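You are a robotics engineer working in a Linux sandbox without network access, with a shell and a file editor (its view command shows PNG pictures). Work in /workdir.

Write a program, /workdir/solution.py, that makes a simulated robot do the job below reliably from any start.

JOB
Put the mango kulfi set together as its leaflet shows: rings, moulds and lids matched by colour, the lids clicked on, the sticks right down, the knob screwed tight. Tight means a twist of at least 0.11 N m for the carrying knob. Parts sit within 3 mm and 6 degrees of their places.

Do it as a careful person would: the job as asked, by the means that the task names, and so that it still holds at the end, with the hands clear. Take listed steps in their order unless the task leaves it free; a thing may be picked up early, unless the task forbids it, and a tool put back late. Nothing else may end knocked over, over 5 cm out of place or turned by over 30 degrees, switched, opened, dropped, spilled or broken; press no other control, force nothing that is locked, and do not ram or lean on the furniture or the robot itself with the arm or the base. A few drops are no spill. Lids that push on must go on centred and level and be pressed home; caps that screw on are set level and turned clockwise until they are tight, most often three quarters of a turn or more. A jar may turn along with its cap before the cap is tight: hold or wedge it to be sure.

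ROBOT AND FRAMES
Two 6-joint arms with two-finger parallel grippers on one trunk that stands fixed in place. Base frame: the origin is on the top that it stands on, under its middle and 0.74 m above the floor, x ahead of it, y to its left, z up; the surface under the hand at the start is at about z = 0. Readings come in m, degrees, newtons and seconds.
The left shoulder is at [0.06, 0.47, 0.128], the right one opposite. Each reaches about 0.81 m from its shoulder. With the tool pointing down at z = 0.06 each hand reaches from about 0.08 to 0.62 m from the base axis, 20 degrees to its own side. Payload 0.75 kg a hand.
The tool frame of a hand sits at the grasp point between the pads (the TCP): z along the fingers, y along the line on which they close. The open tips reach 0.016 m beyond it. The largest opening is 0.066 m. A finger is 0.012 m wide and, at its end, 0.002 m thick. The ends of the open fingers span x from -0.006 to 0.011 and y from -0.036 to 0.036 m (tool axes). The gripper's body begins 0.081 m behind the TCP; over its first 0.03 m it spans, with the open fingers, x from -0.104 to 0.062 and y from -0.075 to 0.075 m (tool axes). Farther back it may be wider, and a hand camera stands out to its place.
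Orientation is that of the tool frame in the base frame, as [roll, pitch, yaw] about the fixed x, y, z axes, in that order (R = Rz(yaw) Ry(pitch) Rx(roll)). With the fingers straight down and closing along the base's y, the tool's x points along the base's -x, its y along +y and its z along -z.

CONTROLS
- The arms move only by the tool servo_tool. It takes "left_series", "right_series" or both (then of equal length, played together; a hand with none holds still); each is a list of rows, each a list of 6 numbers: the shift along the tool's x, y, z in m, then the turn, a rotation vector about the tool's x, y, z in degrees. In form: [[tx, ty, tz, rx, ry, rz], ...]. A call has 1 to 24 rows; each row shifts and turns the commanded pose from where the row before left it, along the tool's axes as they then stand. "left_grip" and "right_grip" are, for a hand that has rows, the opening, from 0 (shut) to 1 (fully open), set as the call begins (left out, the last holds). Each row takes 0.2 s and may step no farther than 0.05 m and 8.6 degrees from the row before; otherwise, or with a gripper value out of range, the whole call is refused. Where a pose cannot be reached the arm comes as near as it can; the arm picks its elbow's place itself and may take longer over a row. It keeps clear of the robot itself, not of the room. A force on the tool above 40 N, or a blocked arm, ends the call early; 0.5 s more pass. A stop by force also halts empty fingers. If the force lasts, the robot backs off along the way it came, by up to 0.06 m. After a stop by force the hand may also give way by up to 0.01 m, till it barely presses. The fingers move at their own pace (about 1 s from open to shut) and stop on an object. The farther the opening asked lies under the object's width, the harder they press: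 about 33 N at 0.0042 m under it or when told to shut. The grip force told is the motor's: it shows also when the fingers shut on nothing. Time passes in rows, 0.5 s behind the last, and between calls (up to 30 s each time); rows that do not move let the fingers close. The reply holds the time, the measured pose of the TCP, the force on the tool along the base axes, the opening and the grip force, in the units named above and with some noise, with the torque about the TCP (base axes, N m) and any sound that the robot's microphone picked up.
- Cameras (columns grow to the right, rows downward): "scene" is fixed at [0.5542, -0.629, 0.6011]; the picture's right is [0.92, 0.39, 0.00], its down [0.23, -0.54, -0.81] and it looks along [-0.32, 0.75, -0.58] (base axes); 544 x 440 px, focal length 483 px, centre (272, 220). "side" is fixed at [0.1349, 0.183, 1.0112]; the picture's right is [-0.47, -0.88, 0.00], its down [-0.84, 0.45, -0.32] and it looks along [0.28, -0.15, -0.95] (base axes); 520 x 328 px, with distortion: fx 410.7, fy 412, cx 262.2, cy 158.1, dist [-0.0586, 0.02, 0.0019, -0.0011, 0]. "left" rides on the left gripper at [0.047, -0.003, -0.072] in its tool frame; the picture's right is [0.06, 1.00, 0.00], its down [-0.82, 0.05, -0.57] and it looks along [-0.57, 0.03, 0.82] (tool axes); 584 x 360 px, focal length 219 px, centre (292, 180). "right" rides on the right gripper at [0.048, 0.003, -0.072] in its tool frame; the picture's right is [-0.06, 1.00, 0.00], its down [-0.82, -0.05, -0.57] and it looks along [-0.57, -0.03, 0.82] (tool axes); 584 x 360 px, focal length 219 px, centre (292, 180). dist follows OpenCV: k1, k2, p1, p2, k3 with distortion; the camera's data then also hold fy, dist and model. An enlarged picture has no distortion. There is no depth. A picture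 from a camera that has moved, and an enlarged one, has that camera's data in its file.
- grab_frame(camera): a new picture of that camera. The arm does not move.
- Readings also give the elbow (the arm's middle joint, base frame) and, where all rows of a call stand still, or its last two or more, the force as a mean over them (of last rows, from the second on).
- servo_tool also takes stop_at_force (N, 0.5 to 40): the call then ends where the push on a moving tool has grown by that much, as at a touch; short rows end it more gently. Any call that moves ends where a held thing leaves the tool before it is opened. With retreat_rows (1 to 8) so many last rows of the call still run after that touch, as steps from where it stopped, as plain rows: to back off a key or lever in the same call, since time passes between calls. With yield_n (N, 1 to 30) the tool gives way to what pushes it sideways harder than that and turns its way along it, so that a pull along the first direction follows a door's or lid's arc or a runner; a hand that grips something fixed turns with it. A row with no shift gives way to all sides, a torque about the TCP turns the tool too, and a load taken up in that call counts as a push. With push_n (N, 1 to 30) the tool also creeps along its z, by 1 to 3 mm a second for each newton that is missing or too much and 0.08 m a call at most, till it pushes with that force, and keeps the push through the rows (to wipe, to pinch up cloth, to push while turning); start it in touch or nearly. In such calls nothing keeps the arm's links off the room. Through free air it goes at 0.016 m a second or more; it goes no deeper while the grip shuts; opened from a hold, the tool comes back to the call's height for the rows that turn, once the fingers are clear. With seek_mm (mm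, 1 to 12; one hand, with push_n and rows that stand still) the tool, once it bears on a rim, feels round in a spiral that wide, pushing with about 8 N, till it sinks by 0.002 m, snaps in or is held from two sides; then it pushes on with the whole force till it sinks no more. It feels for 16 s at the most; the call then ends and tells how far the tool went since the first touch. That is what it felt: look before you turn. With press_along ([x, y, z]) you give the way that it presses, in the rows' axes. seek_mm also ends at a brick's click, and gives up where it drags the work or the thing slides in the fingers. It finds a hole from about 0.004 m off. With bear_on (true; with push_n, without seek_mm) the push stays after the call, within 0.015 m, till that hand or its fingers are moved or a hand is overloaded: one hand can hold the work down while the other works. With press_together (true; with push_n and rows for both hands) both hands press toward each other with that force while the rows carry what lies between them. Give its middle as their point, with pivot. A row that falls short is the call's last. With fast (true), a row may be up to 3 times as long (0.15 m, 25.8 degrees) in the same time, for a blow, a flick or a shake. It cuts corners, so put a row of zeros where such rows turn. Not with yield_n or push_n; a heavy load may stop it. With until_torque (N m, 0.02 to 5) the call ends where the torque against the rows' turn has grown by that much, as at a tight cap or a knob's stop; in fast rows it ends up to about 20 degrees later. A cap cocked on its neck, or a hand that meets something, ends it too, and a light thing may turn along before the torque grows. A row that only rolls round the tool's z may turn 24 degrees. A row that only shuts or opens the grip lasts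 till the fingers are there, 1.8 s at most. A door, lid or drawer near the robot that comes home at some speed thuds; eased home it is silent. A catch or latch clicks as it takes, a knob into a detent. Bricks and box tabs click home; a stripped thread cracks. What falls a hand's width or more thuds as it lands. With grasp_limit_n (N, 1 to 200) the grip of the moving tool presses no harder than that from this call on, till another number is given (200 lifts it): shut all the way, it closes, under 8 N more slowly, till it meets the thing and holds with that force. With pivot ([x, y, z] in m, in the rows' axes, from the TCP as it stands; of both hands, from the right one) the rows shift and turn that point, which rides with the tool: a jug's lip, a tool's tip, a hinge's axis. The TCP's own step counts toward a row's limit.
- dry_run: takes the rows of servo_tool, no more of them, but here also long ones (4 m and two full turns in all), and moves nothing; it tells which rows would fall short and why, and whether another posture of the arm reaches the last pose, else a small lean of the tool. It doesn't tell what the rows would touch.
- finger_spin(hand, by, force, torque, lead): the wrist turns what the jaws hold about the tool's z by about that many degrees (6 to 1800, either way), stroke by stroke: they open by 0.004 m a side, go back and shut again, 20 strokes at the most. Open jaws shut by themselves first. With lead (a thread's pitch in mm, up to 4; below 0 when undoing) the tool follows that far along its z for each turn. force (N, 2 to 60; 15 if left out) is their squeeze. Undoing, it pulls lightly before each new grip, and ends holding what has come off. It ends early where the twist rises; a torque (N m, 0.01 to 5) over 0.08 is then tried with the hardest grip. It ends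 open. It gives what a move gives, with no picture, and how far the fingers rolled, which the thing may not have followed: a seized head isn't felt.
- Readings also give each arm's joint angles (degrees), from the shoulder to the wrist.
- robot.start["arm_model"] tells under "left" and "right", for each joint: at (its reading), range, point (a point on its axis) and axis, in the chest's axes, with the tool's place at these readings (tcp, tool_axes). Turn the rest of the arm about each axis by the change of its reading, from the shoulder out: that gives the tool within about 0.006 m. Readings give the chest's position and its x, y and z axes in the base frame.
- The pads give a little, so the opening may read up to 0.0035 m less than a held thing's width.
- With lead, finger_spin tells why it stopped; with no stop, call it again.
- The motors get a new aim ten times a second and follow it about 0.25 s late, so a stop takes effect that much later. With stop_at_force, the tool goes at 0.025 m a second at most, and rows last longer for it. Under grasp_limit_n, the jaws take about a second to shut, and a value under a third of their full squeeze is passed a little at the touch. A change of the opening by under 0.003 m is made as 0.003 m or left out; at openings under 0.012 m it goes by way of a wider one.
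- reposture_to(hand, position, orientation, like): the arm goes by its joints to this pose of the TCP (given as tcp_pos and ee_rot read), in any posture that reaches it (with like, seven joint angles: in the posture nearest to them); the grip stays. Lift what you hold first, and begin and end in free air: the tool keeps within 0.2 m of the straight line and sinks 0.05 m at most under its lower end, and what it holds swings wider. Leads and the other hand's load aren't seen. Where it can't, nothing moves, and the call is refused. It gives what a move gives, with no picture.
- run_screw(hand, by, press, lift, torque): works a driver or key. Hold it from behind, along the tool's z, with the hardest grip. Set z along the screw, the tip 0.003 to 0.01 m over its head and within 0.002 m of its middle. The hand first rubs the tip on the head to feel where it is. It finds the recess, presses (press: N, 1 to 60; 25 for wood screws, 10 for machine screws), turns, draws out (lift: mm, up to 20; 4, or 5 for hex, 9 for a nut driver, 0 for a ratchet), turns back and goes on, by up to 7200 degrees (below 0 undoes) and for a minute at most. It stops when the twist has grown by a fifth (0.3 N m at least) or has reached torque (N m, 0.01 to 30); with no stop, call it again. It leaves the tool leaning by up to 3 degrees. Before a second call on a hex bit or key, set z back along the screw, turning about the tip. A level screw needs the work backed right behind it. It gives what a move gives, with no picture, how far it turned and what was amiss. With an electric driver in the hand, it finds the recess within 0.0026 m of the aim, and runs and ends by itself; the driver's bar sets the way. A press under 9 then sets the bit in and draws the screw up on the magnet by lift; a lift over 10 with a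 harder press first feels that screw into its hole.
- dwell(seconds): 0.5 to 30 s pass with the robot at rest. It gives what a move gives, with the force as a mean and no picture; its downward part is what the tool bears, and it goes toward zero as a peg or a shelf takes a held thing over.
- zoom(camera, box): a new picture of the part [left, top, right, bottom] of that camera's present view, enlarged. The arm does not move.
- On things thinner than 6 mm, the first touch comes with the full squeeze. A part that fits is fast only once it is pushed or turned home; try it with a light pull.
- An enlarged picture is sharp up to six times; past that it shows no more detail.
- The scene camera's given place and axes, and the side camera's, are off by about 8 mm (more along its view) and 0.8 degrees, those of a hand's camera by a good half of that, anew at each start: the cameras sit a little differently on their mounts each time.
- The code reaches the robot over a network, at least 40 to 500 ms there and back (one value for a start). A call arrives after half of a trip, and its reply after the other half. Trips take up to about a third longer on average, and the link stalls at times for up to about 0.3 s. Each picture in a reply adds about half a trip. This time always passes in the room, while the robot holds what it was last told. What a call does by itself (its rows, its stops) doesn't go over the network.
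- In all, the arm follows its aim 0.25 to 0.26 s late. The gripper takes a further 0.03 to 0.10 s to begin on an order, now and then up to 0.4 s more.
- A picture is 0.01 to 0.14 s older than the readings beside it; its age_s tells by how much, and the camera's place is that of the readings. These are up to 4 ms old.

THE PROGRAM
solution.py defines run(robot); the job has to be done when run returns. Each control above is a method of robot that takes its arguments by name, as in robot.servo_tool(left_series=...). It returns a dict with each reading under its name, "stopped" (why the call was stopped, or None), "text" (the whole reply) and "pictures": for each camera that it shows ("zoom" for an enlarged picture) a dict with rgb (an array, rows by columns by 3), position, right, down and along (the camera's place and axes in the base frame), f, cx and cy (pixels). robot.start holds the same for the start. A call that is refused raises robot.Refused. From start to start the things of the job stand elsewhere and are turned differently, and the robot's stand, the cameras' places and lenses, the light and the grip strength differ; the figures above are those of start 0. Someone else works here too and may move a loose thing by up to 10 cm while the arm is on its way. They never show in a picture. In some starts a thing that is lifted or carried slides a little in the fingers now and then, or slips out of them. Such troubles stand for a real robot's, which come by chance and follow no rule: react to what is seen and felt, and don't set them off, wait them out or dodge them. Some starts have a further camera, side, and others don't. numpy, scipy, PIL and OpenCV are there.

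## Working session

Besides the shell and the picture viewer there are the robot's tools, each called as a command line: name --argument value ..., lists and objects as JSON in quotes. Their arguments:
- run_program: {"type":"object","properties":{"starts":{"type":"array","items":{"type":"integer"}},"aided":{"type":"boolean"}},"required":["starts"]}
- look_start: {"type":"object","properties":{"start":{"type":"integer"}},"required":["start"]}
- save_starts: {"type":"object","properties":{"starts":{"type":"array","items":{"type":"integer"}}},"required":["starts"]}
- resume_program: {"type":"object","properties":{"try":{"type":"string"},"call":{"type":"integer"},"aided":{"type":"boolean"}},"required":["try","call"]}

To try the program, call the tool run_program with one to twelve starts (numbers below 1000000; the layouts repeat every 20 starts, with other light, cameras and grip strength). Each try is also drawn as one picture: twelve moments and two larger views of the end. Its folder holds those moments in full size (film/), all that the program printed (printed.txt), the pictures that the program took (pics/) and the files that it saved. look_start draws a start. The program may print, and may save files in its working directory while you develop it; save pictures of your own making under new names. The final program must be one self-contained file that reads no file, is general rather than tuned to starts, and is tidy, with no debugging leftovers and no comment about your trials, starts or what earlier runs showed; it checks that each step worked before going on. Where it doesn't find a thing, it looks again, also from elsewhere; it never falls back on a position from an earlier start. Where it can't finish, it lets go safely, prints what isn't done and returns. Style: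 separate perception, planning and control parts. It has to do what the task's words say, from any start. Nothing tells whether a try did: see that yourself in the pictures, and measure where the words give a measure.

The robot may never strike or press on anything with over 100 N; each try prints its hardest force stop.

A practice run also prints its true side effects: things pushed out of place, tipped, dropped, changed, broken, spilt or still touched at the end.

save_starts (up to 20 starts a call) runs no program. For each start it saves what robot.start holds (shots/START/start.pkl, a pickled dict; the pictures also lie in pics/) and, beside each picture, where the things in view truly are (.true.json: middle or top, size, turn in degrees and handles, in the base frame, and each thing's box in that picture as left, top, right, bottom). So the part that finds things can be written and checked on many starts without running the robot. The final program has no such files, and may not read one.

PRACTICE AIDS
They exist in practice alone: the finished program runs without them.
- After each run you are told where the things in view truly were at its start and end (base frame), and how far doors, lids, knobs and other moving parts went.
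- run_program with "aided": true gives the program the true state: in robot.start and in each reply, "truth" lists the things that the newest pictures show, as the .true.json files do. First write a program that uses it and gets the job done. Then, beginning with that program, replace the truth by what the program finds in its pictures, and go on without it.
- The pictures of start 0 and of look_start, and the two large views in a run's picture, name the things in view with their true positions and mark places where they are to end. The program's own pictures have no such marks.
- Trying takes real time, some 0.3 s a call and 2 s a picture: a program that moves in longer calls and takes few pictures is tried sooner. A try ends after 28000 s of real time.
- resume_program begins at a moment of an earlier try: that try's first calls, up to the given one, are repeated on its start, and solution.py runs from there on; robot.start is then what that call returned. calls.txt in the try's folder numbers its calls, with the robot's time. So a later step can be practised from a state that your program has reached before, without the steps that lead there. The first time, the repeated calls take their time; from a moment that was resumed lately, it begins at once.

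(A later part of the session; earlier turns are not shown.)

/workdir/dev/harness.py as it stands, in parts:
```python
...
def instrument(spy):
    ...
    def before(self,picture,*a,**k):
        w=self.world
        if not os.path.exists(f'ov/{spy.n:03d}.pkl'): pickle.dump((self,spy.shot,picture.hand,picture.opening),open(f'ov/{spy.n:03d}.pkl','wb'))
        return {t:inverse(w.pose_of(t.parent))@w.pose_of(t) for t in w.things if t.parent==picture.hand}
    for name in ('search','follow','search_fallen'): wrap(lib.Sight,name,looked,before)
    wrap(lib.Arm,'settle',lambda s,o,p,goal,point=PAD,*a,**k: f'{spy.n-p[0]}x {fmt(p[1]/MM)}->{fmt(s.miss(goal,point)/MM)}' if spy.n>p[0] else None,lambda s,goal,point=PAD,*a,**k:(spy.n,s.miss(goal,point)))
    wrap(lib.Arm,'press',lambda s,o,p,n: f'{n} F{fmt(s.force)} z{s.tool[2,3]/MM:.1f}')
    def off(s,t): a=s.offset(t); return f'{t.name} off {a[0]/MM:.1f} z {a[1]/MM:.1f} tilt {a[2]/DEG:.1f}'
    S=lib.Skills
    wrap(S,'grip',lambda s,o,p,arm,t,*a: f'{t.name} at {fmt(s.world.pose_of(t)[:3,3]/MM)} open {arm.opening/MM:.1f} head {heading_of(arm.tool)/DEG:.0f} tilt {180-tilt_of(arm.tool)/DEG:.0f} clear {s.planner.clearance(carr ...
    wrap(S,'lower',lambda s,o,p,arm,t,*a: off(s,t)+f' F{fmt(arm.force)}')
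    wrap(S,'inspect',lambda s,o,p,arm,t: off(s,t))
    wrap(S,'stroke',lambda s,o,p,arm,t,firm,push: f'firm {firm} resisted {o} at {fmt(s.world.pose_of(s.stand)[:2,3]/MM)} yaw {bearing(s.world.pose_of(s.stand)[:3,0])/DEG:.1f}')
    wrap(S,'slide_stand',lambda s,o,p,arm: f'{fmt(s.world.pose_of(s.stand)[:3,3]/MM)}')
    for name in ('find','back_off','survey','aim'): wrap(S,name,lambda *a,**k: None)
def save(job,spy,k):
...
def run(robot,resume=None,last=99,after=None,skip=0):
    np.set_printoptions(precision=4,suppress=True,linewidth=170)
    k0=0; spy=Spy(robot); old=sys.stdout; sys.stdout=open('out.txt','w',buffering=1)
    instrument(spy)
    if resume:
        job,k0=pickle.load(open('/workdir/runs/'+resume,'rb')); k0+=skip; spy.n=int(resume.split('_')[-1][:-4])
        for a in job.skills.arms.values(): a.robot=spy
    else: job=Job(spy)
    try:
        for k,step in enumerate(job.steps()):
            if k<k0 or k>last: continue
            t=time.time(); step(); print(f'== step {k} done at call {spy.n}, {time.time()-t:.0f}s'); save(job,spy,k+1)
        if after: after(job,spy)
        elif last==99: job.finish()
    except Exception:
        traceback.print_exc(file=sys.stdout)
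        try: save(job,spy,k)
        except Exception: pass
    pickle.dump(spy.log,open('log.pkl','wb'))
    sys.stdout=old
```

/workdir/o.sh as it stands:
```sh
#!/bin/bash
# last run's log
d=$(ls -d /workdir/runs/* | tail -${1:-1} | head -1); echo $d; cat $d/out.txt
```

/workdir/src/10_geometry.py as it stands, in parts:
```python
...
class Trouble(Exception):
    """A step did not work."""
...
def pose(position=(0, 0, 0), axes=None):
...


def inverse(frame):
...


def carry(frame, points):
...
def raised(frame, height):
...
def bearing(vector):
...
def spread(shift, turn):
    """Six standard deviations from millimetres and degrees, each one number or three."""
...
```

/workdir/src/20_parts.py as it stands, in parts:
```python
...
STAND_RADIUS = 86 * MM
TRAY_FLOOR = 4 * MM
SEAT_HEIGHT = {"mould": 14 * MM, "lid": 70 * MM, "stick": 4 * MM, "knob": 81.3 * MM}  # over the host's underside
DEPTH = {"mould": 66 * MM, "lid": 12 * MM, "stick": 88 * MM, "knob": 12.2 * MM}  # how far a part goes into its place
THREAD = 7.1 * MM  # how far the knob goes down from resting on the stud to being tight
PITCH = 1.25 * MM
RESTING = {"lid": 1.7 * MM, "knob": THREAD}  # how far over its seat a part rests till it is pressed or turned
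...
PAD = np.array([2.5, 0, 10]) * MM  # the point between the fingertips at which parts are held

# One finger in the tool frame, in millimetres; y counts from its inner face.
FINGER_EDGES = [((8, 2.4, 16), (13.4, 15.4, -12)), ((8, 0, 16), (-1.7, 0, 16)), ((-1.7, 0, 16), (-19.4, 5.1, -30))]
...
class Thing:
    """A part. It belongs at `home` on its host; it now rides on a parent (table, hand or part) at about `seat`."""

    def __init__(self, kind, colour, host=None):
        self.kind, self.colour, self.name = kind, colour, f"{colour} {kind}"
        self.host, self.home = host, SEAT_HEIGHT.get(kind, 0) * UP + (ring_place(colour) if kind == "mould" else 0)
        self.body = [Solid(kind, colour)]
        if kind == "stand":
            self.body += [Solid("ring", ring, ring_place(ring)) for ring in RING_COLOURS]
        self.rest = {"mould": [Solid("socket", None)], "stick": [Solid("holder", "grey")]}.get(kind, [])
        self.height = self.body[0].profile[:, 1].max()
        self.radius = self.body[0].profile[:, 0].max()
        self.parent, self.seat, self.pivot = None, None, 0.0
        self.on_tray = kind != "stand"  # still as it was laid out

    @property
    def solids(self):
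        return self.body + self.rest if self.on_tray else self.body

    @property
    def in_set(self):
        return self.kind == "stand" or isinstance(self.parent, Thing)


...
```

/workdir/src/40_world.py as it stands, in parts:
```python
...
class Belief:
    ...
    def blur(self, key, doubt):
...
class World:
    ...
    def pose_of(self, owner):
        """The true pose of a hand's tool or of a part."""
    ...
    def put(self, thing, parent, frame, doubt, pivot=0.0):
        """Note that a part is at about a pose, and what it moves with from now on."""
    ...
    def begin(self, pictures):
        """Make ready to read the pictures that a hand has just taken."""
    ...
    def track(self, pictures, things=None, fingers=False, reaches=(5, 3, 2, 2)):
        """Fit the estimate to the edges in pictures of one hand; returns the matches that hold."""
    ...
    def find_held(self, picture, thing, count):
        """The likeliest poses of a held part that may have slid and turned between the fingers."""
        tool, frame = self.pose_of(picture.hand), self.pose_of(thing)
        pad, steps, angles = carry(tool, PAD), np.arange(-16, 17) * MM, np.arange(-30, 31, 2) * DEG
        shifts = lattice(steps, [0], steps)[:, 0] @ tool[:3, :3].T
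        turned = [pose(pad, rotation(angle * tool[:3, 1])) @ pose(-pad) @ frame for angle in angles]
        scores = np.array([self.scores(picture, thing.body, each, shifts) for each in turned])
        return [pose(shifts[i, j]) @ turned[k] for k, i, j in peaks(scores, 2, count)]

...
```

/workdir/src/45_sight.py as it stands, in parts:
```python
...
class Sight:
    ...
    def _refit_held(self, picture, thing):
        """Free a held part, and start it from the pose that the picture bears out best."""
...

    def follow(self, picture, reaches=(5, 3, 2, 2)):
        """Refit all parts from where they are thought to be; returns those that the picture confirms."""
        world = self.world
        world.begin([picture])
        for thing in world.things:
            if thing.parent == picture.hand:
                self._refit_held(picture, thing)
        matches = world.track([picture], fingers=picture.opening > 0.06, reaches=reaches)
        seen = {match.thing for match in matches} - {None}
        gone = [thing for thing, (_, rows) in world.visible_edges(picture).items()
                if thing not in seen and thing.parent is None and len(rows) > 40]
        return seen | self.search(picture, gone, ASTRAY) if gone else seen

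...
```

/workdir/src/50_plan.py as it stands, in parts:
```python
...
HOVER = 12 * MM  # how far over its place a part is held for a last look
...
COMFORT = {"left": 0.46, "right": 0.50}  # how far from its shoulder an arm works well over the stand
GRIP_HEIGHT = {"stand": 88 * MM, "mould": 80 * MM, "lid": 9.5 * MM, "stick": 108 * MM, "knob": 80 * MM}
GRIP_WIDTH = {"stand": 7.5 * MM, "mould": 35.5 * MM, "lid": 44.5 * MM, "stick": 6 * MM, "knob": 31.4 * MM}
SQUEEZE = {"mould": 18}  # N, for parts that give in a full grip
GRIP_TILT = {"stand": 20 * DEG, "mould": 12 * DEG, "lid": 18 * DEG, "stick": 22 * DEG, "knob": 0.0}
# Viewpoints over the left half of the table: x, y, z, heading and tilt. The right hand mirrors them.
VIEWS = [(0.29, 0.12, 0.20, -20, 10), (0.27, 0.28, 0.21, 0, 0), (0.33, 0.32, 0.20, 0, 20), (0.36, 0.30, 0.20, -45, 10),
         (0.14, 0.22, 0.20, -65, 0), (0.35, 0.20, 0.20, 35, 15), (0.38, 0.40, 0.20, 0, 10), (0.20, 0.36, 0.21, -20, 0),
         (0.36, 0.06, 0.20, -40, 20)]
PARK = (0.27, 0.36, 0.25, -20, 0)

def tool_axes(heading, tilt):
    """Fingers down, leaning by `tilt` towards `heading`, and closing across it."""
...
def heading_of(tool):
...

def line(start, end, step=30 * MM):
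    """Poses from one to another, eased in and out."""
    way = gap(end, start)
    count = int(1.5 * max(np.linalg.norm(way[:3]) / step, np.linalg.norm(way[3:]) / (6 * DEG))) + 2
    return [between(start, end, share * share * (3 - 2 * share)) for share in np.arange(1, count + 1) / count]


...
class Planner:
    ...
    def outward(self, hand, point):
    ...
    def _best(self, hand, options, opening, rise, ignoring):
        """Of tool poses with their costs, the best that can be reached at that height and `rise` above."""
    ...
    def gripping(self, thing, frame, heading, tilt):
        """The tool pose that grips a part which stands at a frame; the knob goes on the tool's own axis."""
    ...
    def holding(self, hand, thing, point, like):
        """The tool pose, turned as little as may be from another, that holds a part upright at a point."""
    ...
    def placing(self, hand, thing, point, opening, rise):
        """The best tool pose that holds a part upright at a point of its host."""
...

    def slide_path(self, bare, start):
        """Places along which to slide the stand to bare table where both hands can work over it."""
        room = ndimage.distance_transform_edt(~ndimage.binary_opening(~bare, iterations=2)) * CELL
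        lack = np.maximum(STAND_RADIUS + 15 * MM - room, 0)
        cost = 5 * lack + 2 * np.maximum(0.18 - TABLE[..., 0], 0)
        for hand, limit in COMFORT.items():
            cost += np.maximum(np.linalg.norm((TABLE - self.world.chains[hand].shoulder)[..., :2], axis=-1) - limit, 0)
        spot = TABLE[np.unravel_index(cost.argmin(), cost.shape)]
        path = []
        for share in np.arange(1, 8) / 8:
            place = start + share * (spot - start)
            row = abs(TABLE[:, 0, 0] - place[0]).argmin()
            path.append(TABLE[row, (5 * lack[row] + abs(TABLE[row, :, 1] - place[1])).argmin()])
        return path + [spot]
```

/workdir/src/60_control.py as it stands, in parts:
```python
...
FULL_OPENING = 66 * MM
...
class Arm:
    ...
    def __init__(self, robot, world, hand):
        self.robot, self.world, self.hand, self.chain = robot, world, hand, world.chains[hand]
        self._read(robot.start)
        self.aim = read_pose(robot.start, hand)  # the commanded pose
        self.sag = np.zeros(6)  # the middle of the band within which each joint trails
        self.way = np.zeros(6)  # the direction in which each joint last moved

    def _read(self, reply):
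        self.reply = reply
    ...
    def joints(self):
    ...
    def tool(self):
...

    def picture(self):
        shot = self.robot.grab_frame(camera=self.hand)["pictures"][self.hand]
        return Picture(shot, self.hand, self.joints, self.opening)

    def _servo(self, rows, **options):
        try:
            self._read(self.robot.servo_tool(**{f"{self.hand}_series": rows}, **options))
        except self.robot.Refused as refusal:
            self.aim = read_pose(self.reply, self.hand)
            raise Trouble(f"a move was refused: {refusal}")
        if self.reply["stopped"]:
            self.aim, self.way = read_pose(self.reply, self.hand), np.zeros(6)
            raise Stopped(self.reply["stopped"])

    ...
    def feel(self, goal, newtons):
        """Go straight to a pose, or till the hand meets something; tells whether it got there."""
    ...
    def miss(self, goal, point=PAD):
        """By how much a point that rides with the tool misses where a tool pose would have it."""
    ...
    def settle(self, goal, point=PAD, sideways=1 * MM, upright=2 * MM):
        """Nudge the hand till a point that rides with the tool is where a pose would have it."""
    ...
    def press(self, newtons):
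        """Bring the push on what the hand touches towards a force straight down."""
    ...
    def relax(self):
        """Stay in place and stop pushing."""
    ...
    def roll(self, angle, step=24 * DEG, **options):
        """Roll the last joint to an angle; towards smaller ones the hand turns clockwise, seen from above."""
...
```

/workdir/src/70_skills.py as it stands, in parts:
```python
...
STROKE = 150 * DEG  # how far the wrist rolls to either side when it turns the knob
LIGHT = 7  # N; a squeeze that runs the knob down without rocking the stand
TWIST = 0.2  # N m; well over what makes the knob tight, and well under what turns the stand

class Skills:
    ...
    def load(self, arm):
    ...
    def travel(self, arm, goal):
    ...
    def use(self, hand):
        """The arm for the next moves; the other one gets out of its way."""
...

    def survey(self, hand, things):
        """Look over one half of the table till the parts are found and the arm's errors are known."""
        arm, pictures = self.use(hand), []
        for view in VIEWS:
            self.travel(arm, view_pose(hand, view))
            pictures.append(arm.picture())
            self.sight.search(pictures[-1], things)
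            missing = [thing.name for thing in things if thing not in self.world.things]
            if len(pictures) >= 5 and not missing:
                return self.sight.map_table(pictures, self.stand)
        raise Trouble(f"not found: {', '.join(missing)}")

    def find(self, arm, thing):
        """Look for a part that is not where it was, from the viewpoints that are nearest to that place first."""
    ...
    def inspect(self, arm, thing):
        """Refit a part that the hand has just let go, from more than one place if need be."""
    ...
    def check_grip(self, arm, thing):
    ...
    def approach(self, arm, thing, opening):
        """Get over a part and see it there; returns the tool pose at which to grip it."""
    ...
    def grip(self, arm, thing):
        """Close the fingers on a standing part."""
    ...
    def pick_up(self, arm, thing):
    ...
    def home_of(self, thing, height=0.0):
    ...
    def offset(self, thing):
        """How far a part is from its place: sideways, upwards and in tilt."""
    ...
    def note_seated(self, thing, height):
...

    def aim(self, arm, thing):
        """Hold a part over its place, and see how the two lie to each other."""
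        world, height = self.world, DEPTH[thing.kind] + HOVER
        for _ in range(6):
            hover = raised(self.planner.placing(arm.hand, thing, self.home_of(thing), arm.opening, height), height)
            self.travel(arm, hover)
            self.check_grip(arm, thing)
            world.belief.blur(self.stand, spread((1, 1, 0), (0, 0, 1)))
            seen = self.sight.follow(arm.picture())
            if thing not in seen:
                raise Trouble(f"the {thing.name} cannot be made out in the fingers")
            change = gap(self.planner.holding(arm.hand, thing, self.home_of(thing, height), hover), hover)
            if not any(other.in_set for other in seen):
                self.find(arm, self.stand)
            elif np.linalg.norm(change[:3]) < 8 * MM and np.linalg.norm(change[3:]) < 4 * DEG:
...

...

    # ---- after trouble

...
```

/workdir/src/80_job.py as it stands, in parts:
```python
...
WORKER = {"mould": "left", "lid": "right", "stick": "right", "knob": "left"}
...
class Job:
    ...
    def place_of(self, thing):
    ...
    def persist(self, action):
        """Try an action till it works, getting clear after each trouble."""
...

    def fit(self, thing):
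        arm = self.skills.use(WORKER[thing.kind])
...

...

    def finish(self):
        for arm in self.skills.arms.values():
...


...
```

View /workdir/view/a.png

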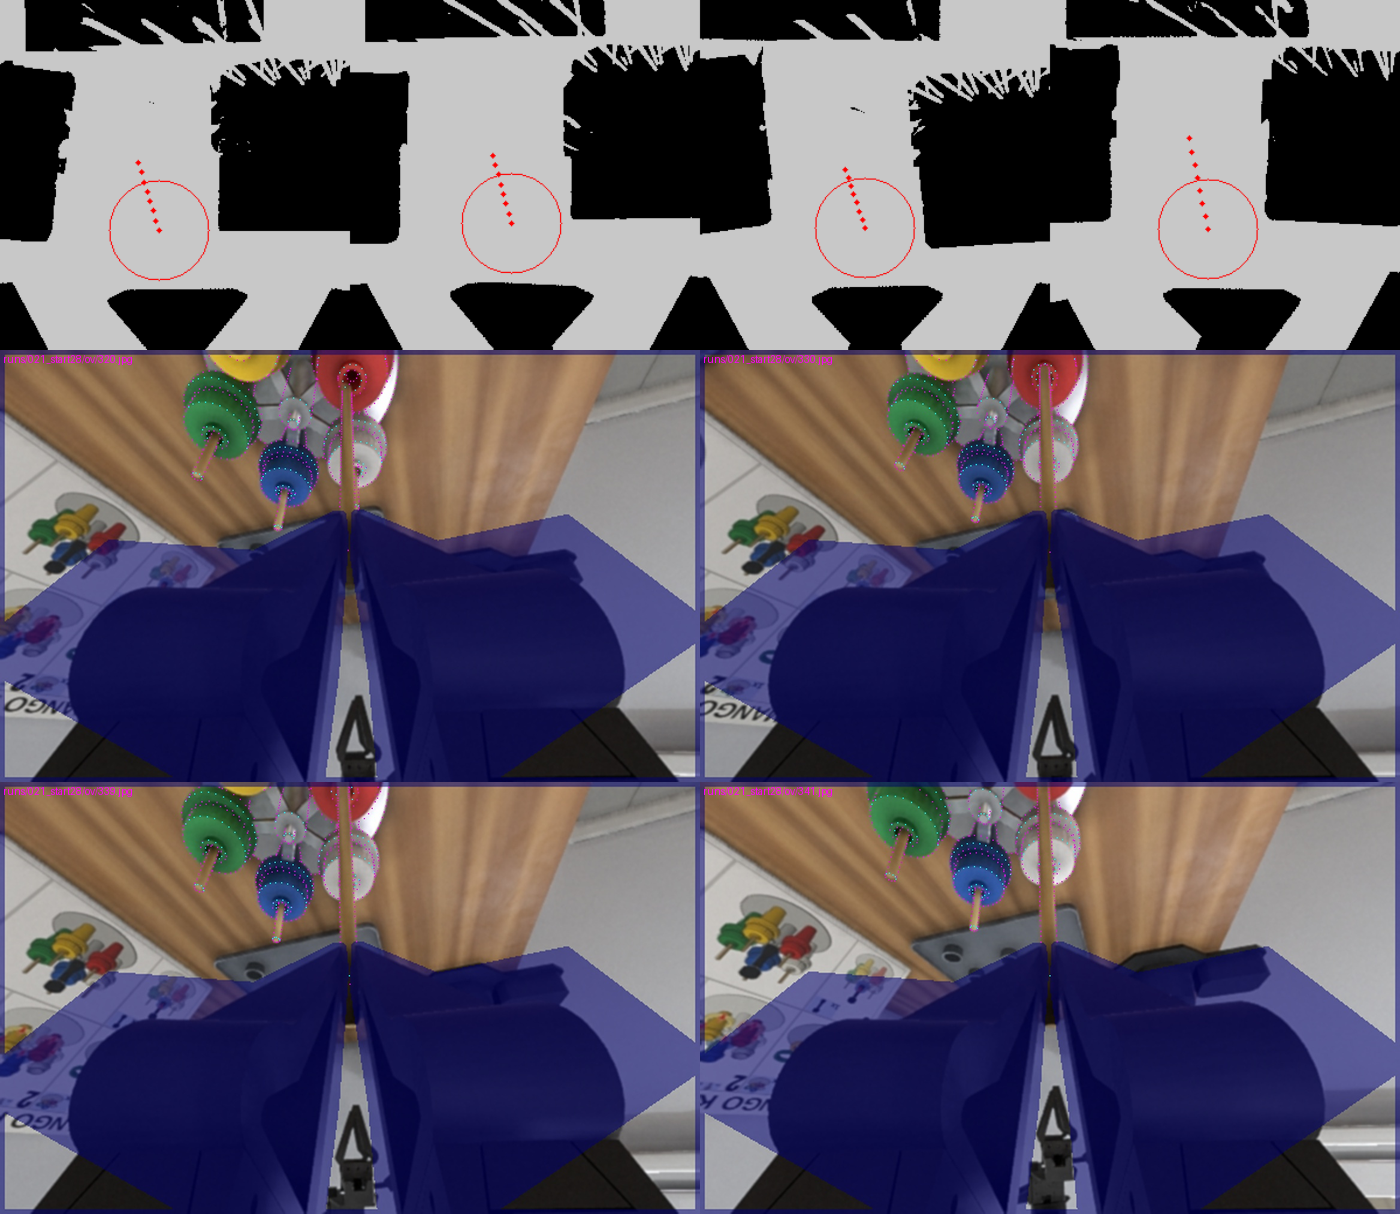

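```bash
cd /workdir
python3 - <<'E'
p='src/50_plan.py'; s=open(p).read()
old=s[s.index("VIEWS = ["):s.index("PARK =")]
new='''VIEWS = [(0.29, 0.12, 0.20, -20, 10), (0.27, 0.28, 0.21, 0, 0), (0.33, 0.32, 0.20, 0, 20), (0.36, 0.30, 0.20, -45, 10),
         (0.17, 0.10, 0.20, -45, 5), (0.14, 0.22, 0.20, -65, 0), (0.35, 0.20, 0.20, 35, 15), (0.38, 0.40, 0.20, 0, 10),
         (0.20, 0.36, 0.21, -20, 0), (0.36, 0.06, 0.20, -40, 20)]
'''
s=s.replace(old,new)
s=s.replace('''def line(start''','''def watch_pose(point):
    """A pose from which the left hand sees, from the side, what the right hand does over a point."""
    place = np.array([0.40, point[1] + np.sqrt(max(0.25 ** 2 - (0.40 - point[0]) ** 2, 0.12 ** 2)), 0.21])
    return pose(place, tool_axes(bearing(point - place), 25 * DEG))


def line(start''')
s=s.replace('''    def slide_path(''','''    def pressing(self, hand, lid):
        """The tool pose at which the fingertips bear on a lid, to either side of its boss."""
        top = carry(self.world.pose_of(lid), LID_TOP * UP)
        options = [(abs(turn) / 10 + tilt / 5, pose(top, tool_axes(self.outward(hand, top) + turn * DEG, tilt * DEG))
                    @ pose(-FINGERTIP)) for turn in range(-45, 46, 15) for tilt in range(10, 36, 5)]
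        return self._best(hand, options, ASTRIDE, 30 * MM, [lid, lid.host, lid.host.host])

    def slide_path(''')
s=s.replace('''SQUEEZE =''','''ASTRIDE = 24 * MM  # the opening at which the fingers pass a lid's boss
SQUEEZE =''')
s=s.replace('"lid": 9.5 * MM','"lid": 9 * MM')
open(p,'w').write(s)

p='src/20_parts.py'; s=open(p).read()
s=s.replace('''TRAY_FLOOR =''','''LID_TOP = 16 * MM
TRAY_FLOOR =''')
s=s.replace('''# One finger in the tool frame''','''FINGERTIP = np.array([7, 0, 16]) * MM  # the point between the corners that touch first when the hand leans

# One finger in the tool frame''').replace("held\n\nFINGERTIP","held\nFINGERTIP")
open(p,'w').write(s)

p='src/40_world.py'; s=open(p).read()
s=s.replace("tool, frame = self.pose_of(picture.hand), self.pose_of(thing)\n        pad,","tool, frame = self.pose_of(thing.parent), self.pose_of(thing)\n        pad,")
open(p,'w').write(s)

p='src/45_sight.py'; s=open(p).read()
old=s[s.index("    def follow(self"):s.index("        matches = world.track([picture], fingers")]
new='''    def follow(self, picture, held=None):
        """Refit all parts, a held one afresh; returns those that the picture confirms."""
        world = self.world
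        world.begin([picture])
        if held:
            self._refit_held(picture, held)
'''
s=s.replace(old,new).replace(", reaches=reaches)",")")
open(p,'w').write(s)

p='src/60_control.py'; s=open(p).read()
old=s[s.index("    @property\n    def sound"):s.index("    def picture(")]
s=s.replace(old,'')
s=s.replace('''        self.way = np.zeros(6)  # the direction in which each joint last moved
''','''        self.way = np.zeros(6)  # the direction in which each joint last moved
        self.clicked = False  # set whenever a snap is heard
''')
s=s.replace('''        if self.reply["stopped"]:''','''        self.clicked |= any(row.startswith("heard") and "snap" in row for row in self.reply["text"].splitlines())
        if self.reply["stopped"]:''')
open(p,'w').write(s)

p='src/70_skills.py'; s=open(p).read()
s=s.replace("len(pictures) >= 5","len(pictures) >= 6")
old=s[s.index("    def aim(self"):s.index("    # ---- after trouble")]
new='''    def see_held(self, arm, thing):
        """Refit a held part and the set under it; tells whether the set is where it was."""
        self.check_grip(arm, thing)
        self.world.belief.blur(self.stand, spread((1, 1, 0), (0, 0, 1)))
        # A held stick lies in one plane with the hand's own camera, so the other hand looks at it first.
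        eyes = [self.arms["left"], arm] if thing.kind == "stick" else [arm]
        seen = [self.sight.follow(eye.picture(), thing if eye is eyes[0] else None) for eye in eyes]
        if not any(thing in each for each in seen):
            raise Trouble(f"the {thing.name} cannot be made out in the fingers")
        return any(other.in_set for other in seen[-1])

    def aim(self, arm, thing):
        """Hold a part over its place, and see how the two lie to each other."""
        planner, height = self.planner, DEPTH[thing.kind] + HOVER
        for _ in range(6):
            hover = raised(planner.placing(arm.hand, thing, self.home_of(thing), arm.opening, height), height)
            if thing.kind == "stick":
                self.watch()
            self.travel(arm, hover)
            if not self.see_held(arm, thing):
                self.find(arm, self.stand)
                continue
            change = gap(planner.holding(arm.hand, thing, self.home_of(thing, height), hover), hover)
            if np.linalg.norm(change[:3]) < 6 * MM and np.linalg.norm(change[3:]) < 3 * DEG:
                return
        raise Trouble(f"the {thing.name} cannot be brought over its place")

    def check_seat(self, thing, slack):
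        sideways, height, tilt = self.offset(thing)
        if sideways > slack or tilt > 5 * DEG or height > RESTING.get(thing.kind, 0.0) + slack:
            raise Trouble(f"the {thing.name} does not sit right")

    def lower(self, arm, thing):
        """Lower a held part into its place till it comes to rest."""
        tip = (inverse(arm.tool) @ self.world.pose_of(thing))[:3, 3]
        above, down = (self.planner.holding(arm.hand, thing, self.home_of(thing, height), arm.tool)
                       for height in (DEPTH[thing.kind] + 3 * MM, RESTING.get(thing.kind, 0.0) - 1 * MM))
        arm.follow(line(arm.tool, above, 4 * MM))
        arm.settle(above, tip)
        arm.feel(down, 12)
        self.check_grip(arm, thing)
        arm.press(8)
        self.see_held(arm, thing)
        self.check_seat(thing, 4 * MM)

    def withdraw(self, arm, height=45 * MM):
        """Let go and take the hand straight up."""
        arm.relax()
        arm.grip(arm.opening + 14 * MM)
        arm.follow(line(arm.tool, raised(arm.tool, height), 12 * MM))
        arm.grip(FULL_OPENING)

    def put_in(self, arm, thing):
        """Put a held part in its place, and see that it sits there."""
        arm.clicked = False
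        self.aim(arm, thing)
        self.lower(arm, thing)
        self.note_seated(thing, RESTING.get(thing.kind, 0.0))
        self.withdraw(arm)
        self.inspect(arm, thing)
        self.check_seat(thing, 3 * MM)

    def press_home(self, arm, lid):
        """Press a lid that rests on its mould, harder and harder, till it has clicked down."""
        self.travel(arm, raised(self.planner.pressing(arm.hand, lid), 25 * MM))
        if lid not in self.sight.follow(arm.picture()):
            self.find(arm, self.stand)
            raise Trouble(f"the {lid.name} is not where it was put")
        touch = self.planner.pressing(arm.hand, lid)
        arm.grip(ASTRIDE)
        arm.follow(line(arm.tool, raised(touch, 9 * MM), 6 * MM))
        arm.settle(raised(touch, 9 * MM), FINGERTIP, sideways=1.5 * MM)
        arm.feel(raised(touch, -1 * MM), 10)
        heights = []
        for newtons in (8, 15, 22, 28, 32, 35, 35):
            arm.press(newtons)
            heights.append(arm.tool[2, 3])
            if arm.clicked and heights[0] - heights[-1] > 1.2 * MM:
                break
        self.note_seated(lid, 0.0)
        self.withdraw(arm, 30 * MM)
        self.inspect(arm, lid)
        if self.offset(lid)[1] > (1.2 if arm.clicked else 0.7) * MM:
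            raise Trouble(f"the {lid.name} has not clicked on")

    # ---- screwing

    def stroke(self, arm, knob, firm, push):
        """Grip the knob, turn it as far as it or the wrist goes, let go and look; returns the turn."""
        world, height = self.world, self.offset(knob)[1]
        arm.roll(STROKE)
        grasp = self.planner.gripping(knob, world.pose_of(knob), heading_of(arm.tool), 0)
        if np.linalg.norm(arm.miss(grasp)) > 5 * MM:
            arm.follow(line(arm.tool, grasp, 6 * MM), stop_at_force=15)
        arm.settle(grasp, PAD * [0, 1, 1])
        arm.grip(0, 200 if firm else LIGHT)
        self.check_grip(arm, knob)
        if push:
            arm.press(5)
        start = arm.joints[5], arm.tool
        try:
            arm.roll(-STROKE, 6 * DEG if firm else 24 * DEG, until_torque=TWIST)
        except Stopped as stop:
            if "torque" not in str(stop):
                raise
        turn = start[0] - arm.joints[5]
        arm.relax()
        arm.grip(FULL_OPENING)
        world.put(self.stand, None, pose(gap(arm.tool, start[1])[:3] * [0.7, 0.7, 0]) @ world.pose_of(self.stand),
                  spread((3, 3, 0), (0, 0, 4)))
        self.note_seated(knob, max(height - PITCH * turn / (2 * np.pi), 0))
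        self.inspect(arm, knob)
        return turn

    def tighten(self, arm, knob):
        """Turn the knob, which rests on the stud, till a fresh firm grip finds it tight."""
        if np.linalg.norm(arm.tool[:2, 3] - self.world.pose_of(knob)[:2, 3]) > 10 * MM or arm.tool[2, 3] > 0.19:
            self.approach(arm, knob, FULL_OPENING)
        height, stuck = self.offset(knob)[1], False
        for _ in range(18):
            firm = height < 1.3 * PITCH or stuck
            turn = self.stroke(arm, knob, firm, push=height > THREAD - PITCH / 2)
            before, height = height, self.offset(knob)[1]
            if firm and turn < 45 * DEG and height < PITCH:
                return self.withdraw(arm, 50 * MM)
            stuck = before - height < PITCH / 5
        raise Trouble("the knob does not get tight")

'''
s=s.replace(old,new)
s=s.replace('''    def survey(self''','''    def watch(self):
        arm, goal = self.arms["left"], watch_pose(self.world.pose_of(self.stand)[:3, 3])
        if np.linalg.norm(arm.miss(goal)) > 15 * MM:
            self.travel(arm, goal)

    def survey(self''')
s=s.replace("TWIST = 0.2 ","TWIST = 0.17 ")
open(p,'w').write(s)

p='src/80_job.py'; s=open(p).read()
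old=s[s.index("    def fit(self"):s.index("    def finish(")]
new='''    def place(self, thing):
        arm = self.skills.use(WORKER[thing.kind])
        if self.skills.load(arm) is not thing:
            self.skills.pick_up(arm, thing)
        self.skills.put_in(arm, thing)

    def fasten(self, thing):
        skill = self.skills.press_home if thing.kind == "lid" else self.skills.tighten
        skill(self.skills.use(WORKER[thing.kind]), thing)

    def fit(self, thing):
        self.persist(partial(self.place, thing))
        if thing.kind in RESTING:
            self.persist(partial(self.fasten, thing))
        self.done.append(thing)

    def farthest(self, things):
        """Of some parts, the one whose place is farthest from the arm, which has to reach over the others."""
        return max(things, key=lambda thing: np.linalg.norm(
            self.skills.home_of(thing) - self.world.chains[WORKER[thing.kind]].shoulder))

    def fit_next(self, things):
        self.fit(self.farthest([thing for thing in things if thing not in self.done]))

    def fit_next_stick(self):
        stick = max((stick for stick in self.sticks if stick not in self.done), key=lambda s: self.place_of(s)[1])
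        taken = [thing.host for thing in self.done if thing.kind == "stick"]
        stick.host = self.farthest([lid for lid in self.lids if lid.host not in taken]).host
        self.fit(stick)

    def steps(self):
        return [partial(self.survey, hand) for hand in HANDS] + [partial(self.persist, self.bring_stand)] \\
            + [partial(self.fit_next, self.moulds)] * 5 + [partial(self.fit_next, self.lids)] * 5 \\
            + [self.fit_next_stick] * 5 + [partial(self.fit, self.knob)]

'''
s=s.replace(old,new)
open(p,'w').write(s)

p='dev/harness.py'; s=open(p).read()
s=s.replace("if t.parent==picture.hand}","if t.parent in HANDS}").replace("f'firm {firm} resisted {o} at","f'firm {firm} turn {o/DEG:.0f} at")
s=s.replace("for a in job.skills.arms.values(): a.robot=spy\n    else","for a in job.skills.arms.values(): a.robot=spy; a.clicked=False\n    else")
s=s.replace("('find','back_off','survey','aim')","('find','back_off','survey','aim','put_in','press_home','tighten')")
open(p,'w').write(s)
E
cat > solution.py <<'E'
import sys; sys.path.insert(0,'/workdir/dev')
import harness
def run(robot): harness.run(robot,resume='021_start32/ck_147.pkl')
E
python3 -c "
import sys; sys.path.insert(0,'dev'); import harness"
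```

```text
(no output)
```

resume_program --try "021_start32" --call 147

```text
start 32: the program ran to its end; ended at 815 s after 318 calls; force stops 0; side effects: kf stick1 is still touched; picture: runs/022_start32/film.png
truly, at the start (base frame, m): kulfi stand middle [0.332, 0.058, 0.047], turned 161.0 degrees; red kulfi mould middle [0.45, 0.33, 0.045], turned -90.0 degrees; yellow kulfi mould middle [0.36, 0.37, 0.045], turned -90.0 degrees; green kulfi mould middle [0.45, 0.41, 0.045], turned -90.0 degrees; blue kulfi mould middle [0.45, 0.25, 0.045], turned -90.0 degrees; white kulfi mould middle [0.36, 0.29, 0.045], turned -90.0 degrees; bamboo stick middle [0.439, -0.114, 0.069], turned -88.0 degrees; bamboo stick middle [0.44, -0.159, 0.069], turned -88.0 degrees; bamboo stick middle [0.441, -0.204, 0.069], turned -88.0 degrees; bamboo stick middle [0.442, -0.249, 0.069], turned -88.0 degrees; bamboo stick middle [0.444, -0.294, 0.069], turned -88.0 degrees; red mould lid middle [0.349, -0.286, 0.015], turned -88.0 degrees; yellow mould lid middle [0.344, -0.126, 0.015], turned -88.0 degrees; green mould lid middle [0.26, -0.169, 0.015], turned -88.0 degrees; blue mould lid middle [0.346, -0.206, 0.015], turned -88.0 degrees; white mould lid middle [0.262, -0.249, 0.015], turned -88.0 degrees
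truly, at the end (base frame, m): kulfi stand middle [0.201, 0.014, 0.047], turned 172.0 degrees; red kulfi mould middle [0.21, 0.069, 0.055], turned -138.0 degrees; yellow kulfi mould middle [0.15, 0.039, 0.055], turned -149.0 degrees; green kulfi mould middle [0.163, -0.026, 0.055], turned -176.0 degrees; blue kulfi mould middle [0.226, -0.035, 0.055], turned -132.0 degrees; white kulfi mould middle [0.257, 0.022, 0.055], turned -125.0 degrees; bamboo stick middle [0.253, -0.367, 0.23], turned -91.0 degrees; bamboo stick middle [0.44, -0.159, 0.069], turned -88.0 degrees; bamboo stick middle [0.441, -0.204, 0.069], turned -88.0 degrees; bamboo stick middle [0.443, -0.249, 0.069], turned -88.0 degrees; bamboo stick middle [0.444, -0.294, 0.069], turned -88.0 degrees; red mould lid middle [0.21, 0.069, 0.095], turned -32.0 degrees; yellow mould lid middle [0.15, 0.039, 0.095], turned -105.0 degrees; green mould lid middle [0.163, -0.026, 0.095], turned -83.0 degrees; blue mould lid middle [0.226, -0.035, 0.095], turned -45.0 degrees; white mould lid middle [0.257, 0.022, 0.095], turned -52.0 degrees
```

```bash
cd /workdir; ./o.sh 80; python3 sum.py 022
```

```text
/workdir/runs/002_start0
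# 022_start32 FAIL == step 12 done at call 332, 59s  [198.0 13.2 0.0] 
     [351] follow l held [-32.4 -2.9 8.8 1.4 -14.5 -0.4]
     [352] !! lower: the bamboo stick does not sit right
     [354] !! aim: the right hand has no way to reach [0.2  0.06 0.14]
     [379] search l ststa held [-0.0 -0.0 -0.0 0.0 -0.0 -0.0] (2s)
     [381] !! aim: the right hand has no way to reach [0.2  0.07 0.14]
     [408] search l ststa held [-0.0 -0.0 -0.0 0.0 -0.0 -0.0] (2s)
     [410] !! aim: the right hand has no way to reach [0.2  0.07 0.14]
     [435] search l ststa held [-0.0 -0.0 -0.0 0.0 -0.0 -0.0] (2s)
     ... 4 morecat: /workdir/runs/002_start0/out.txt: No such file or directory
```

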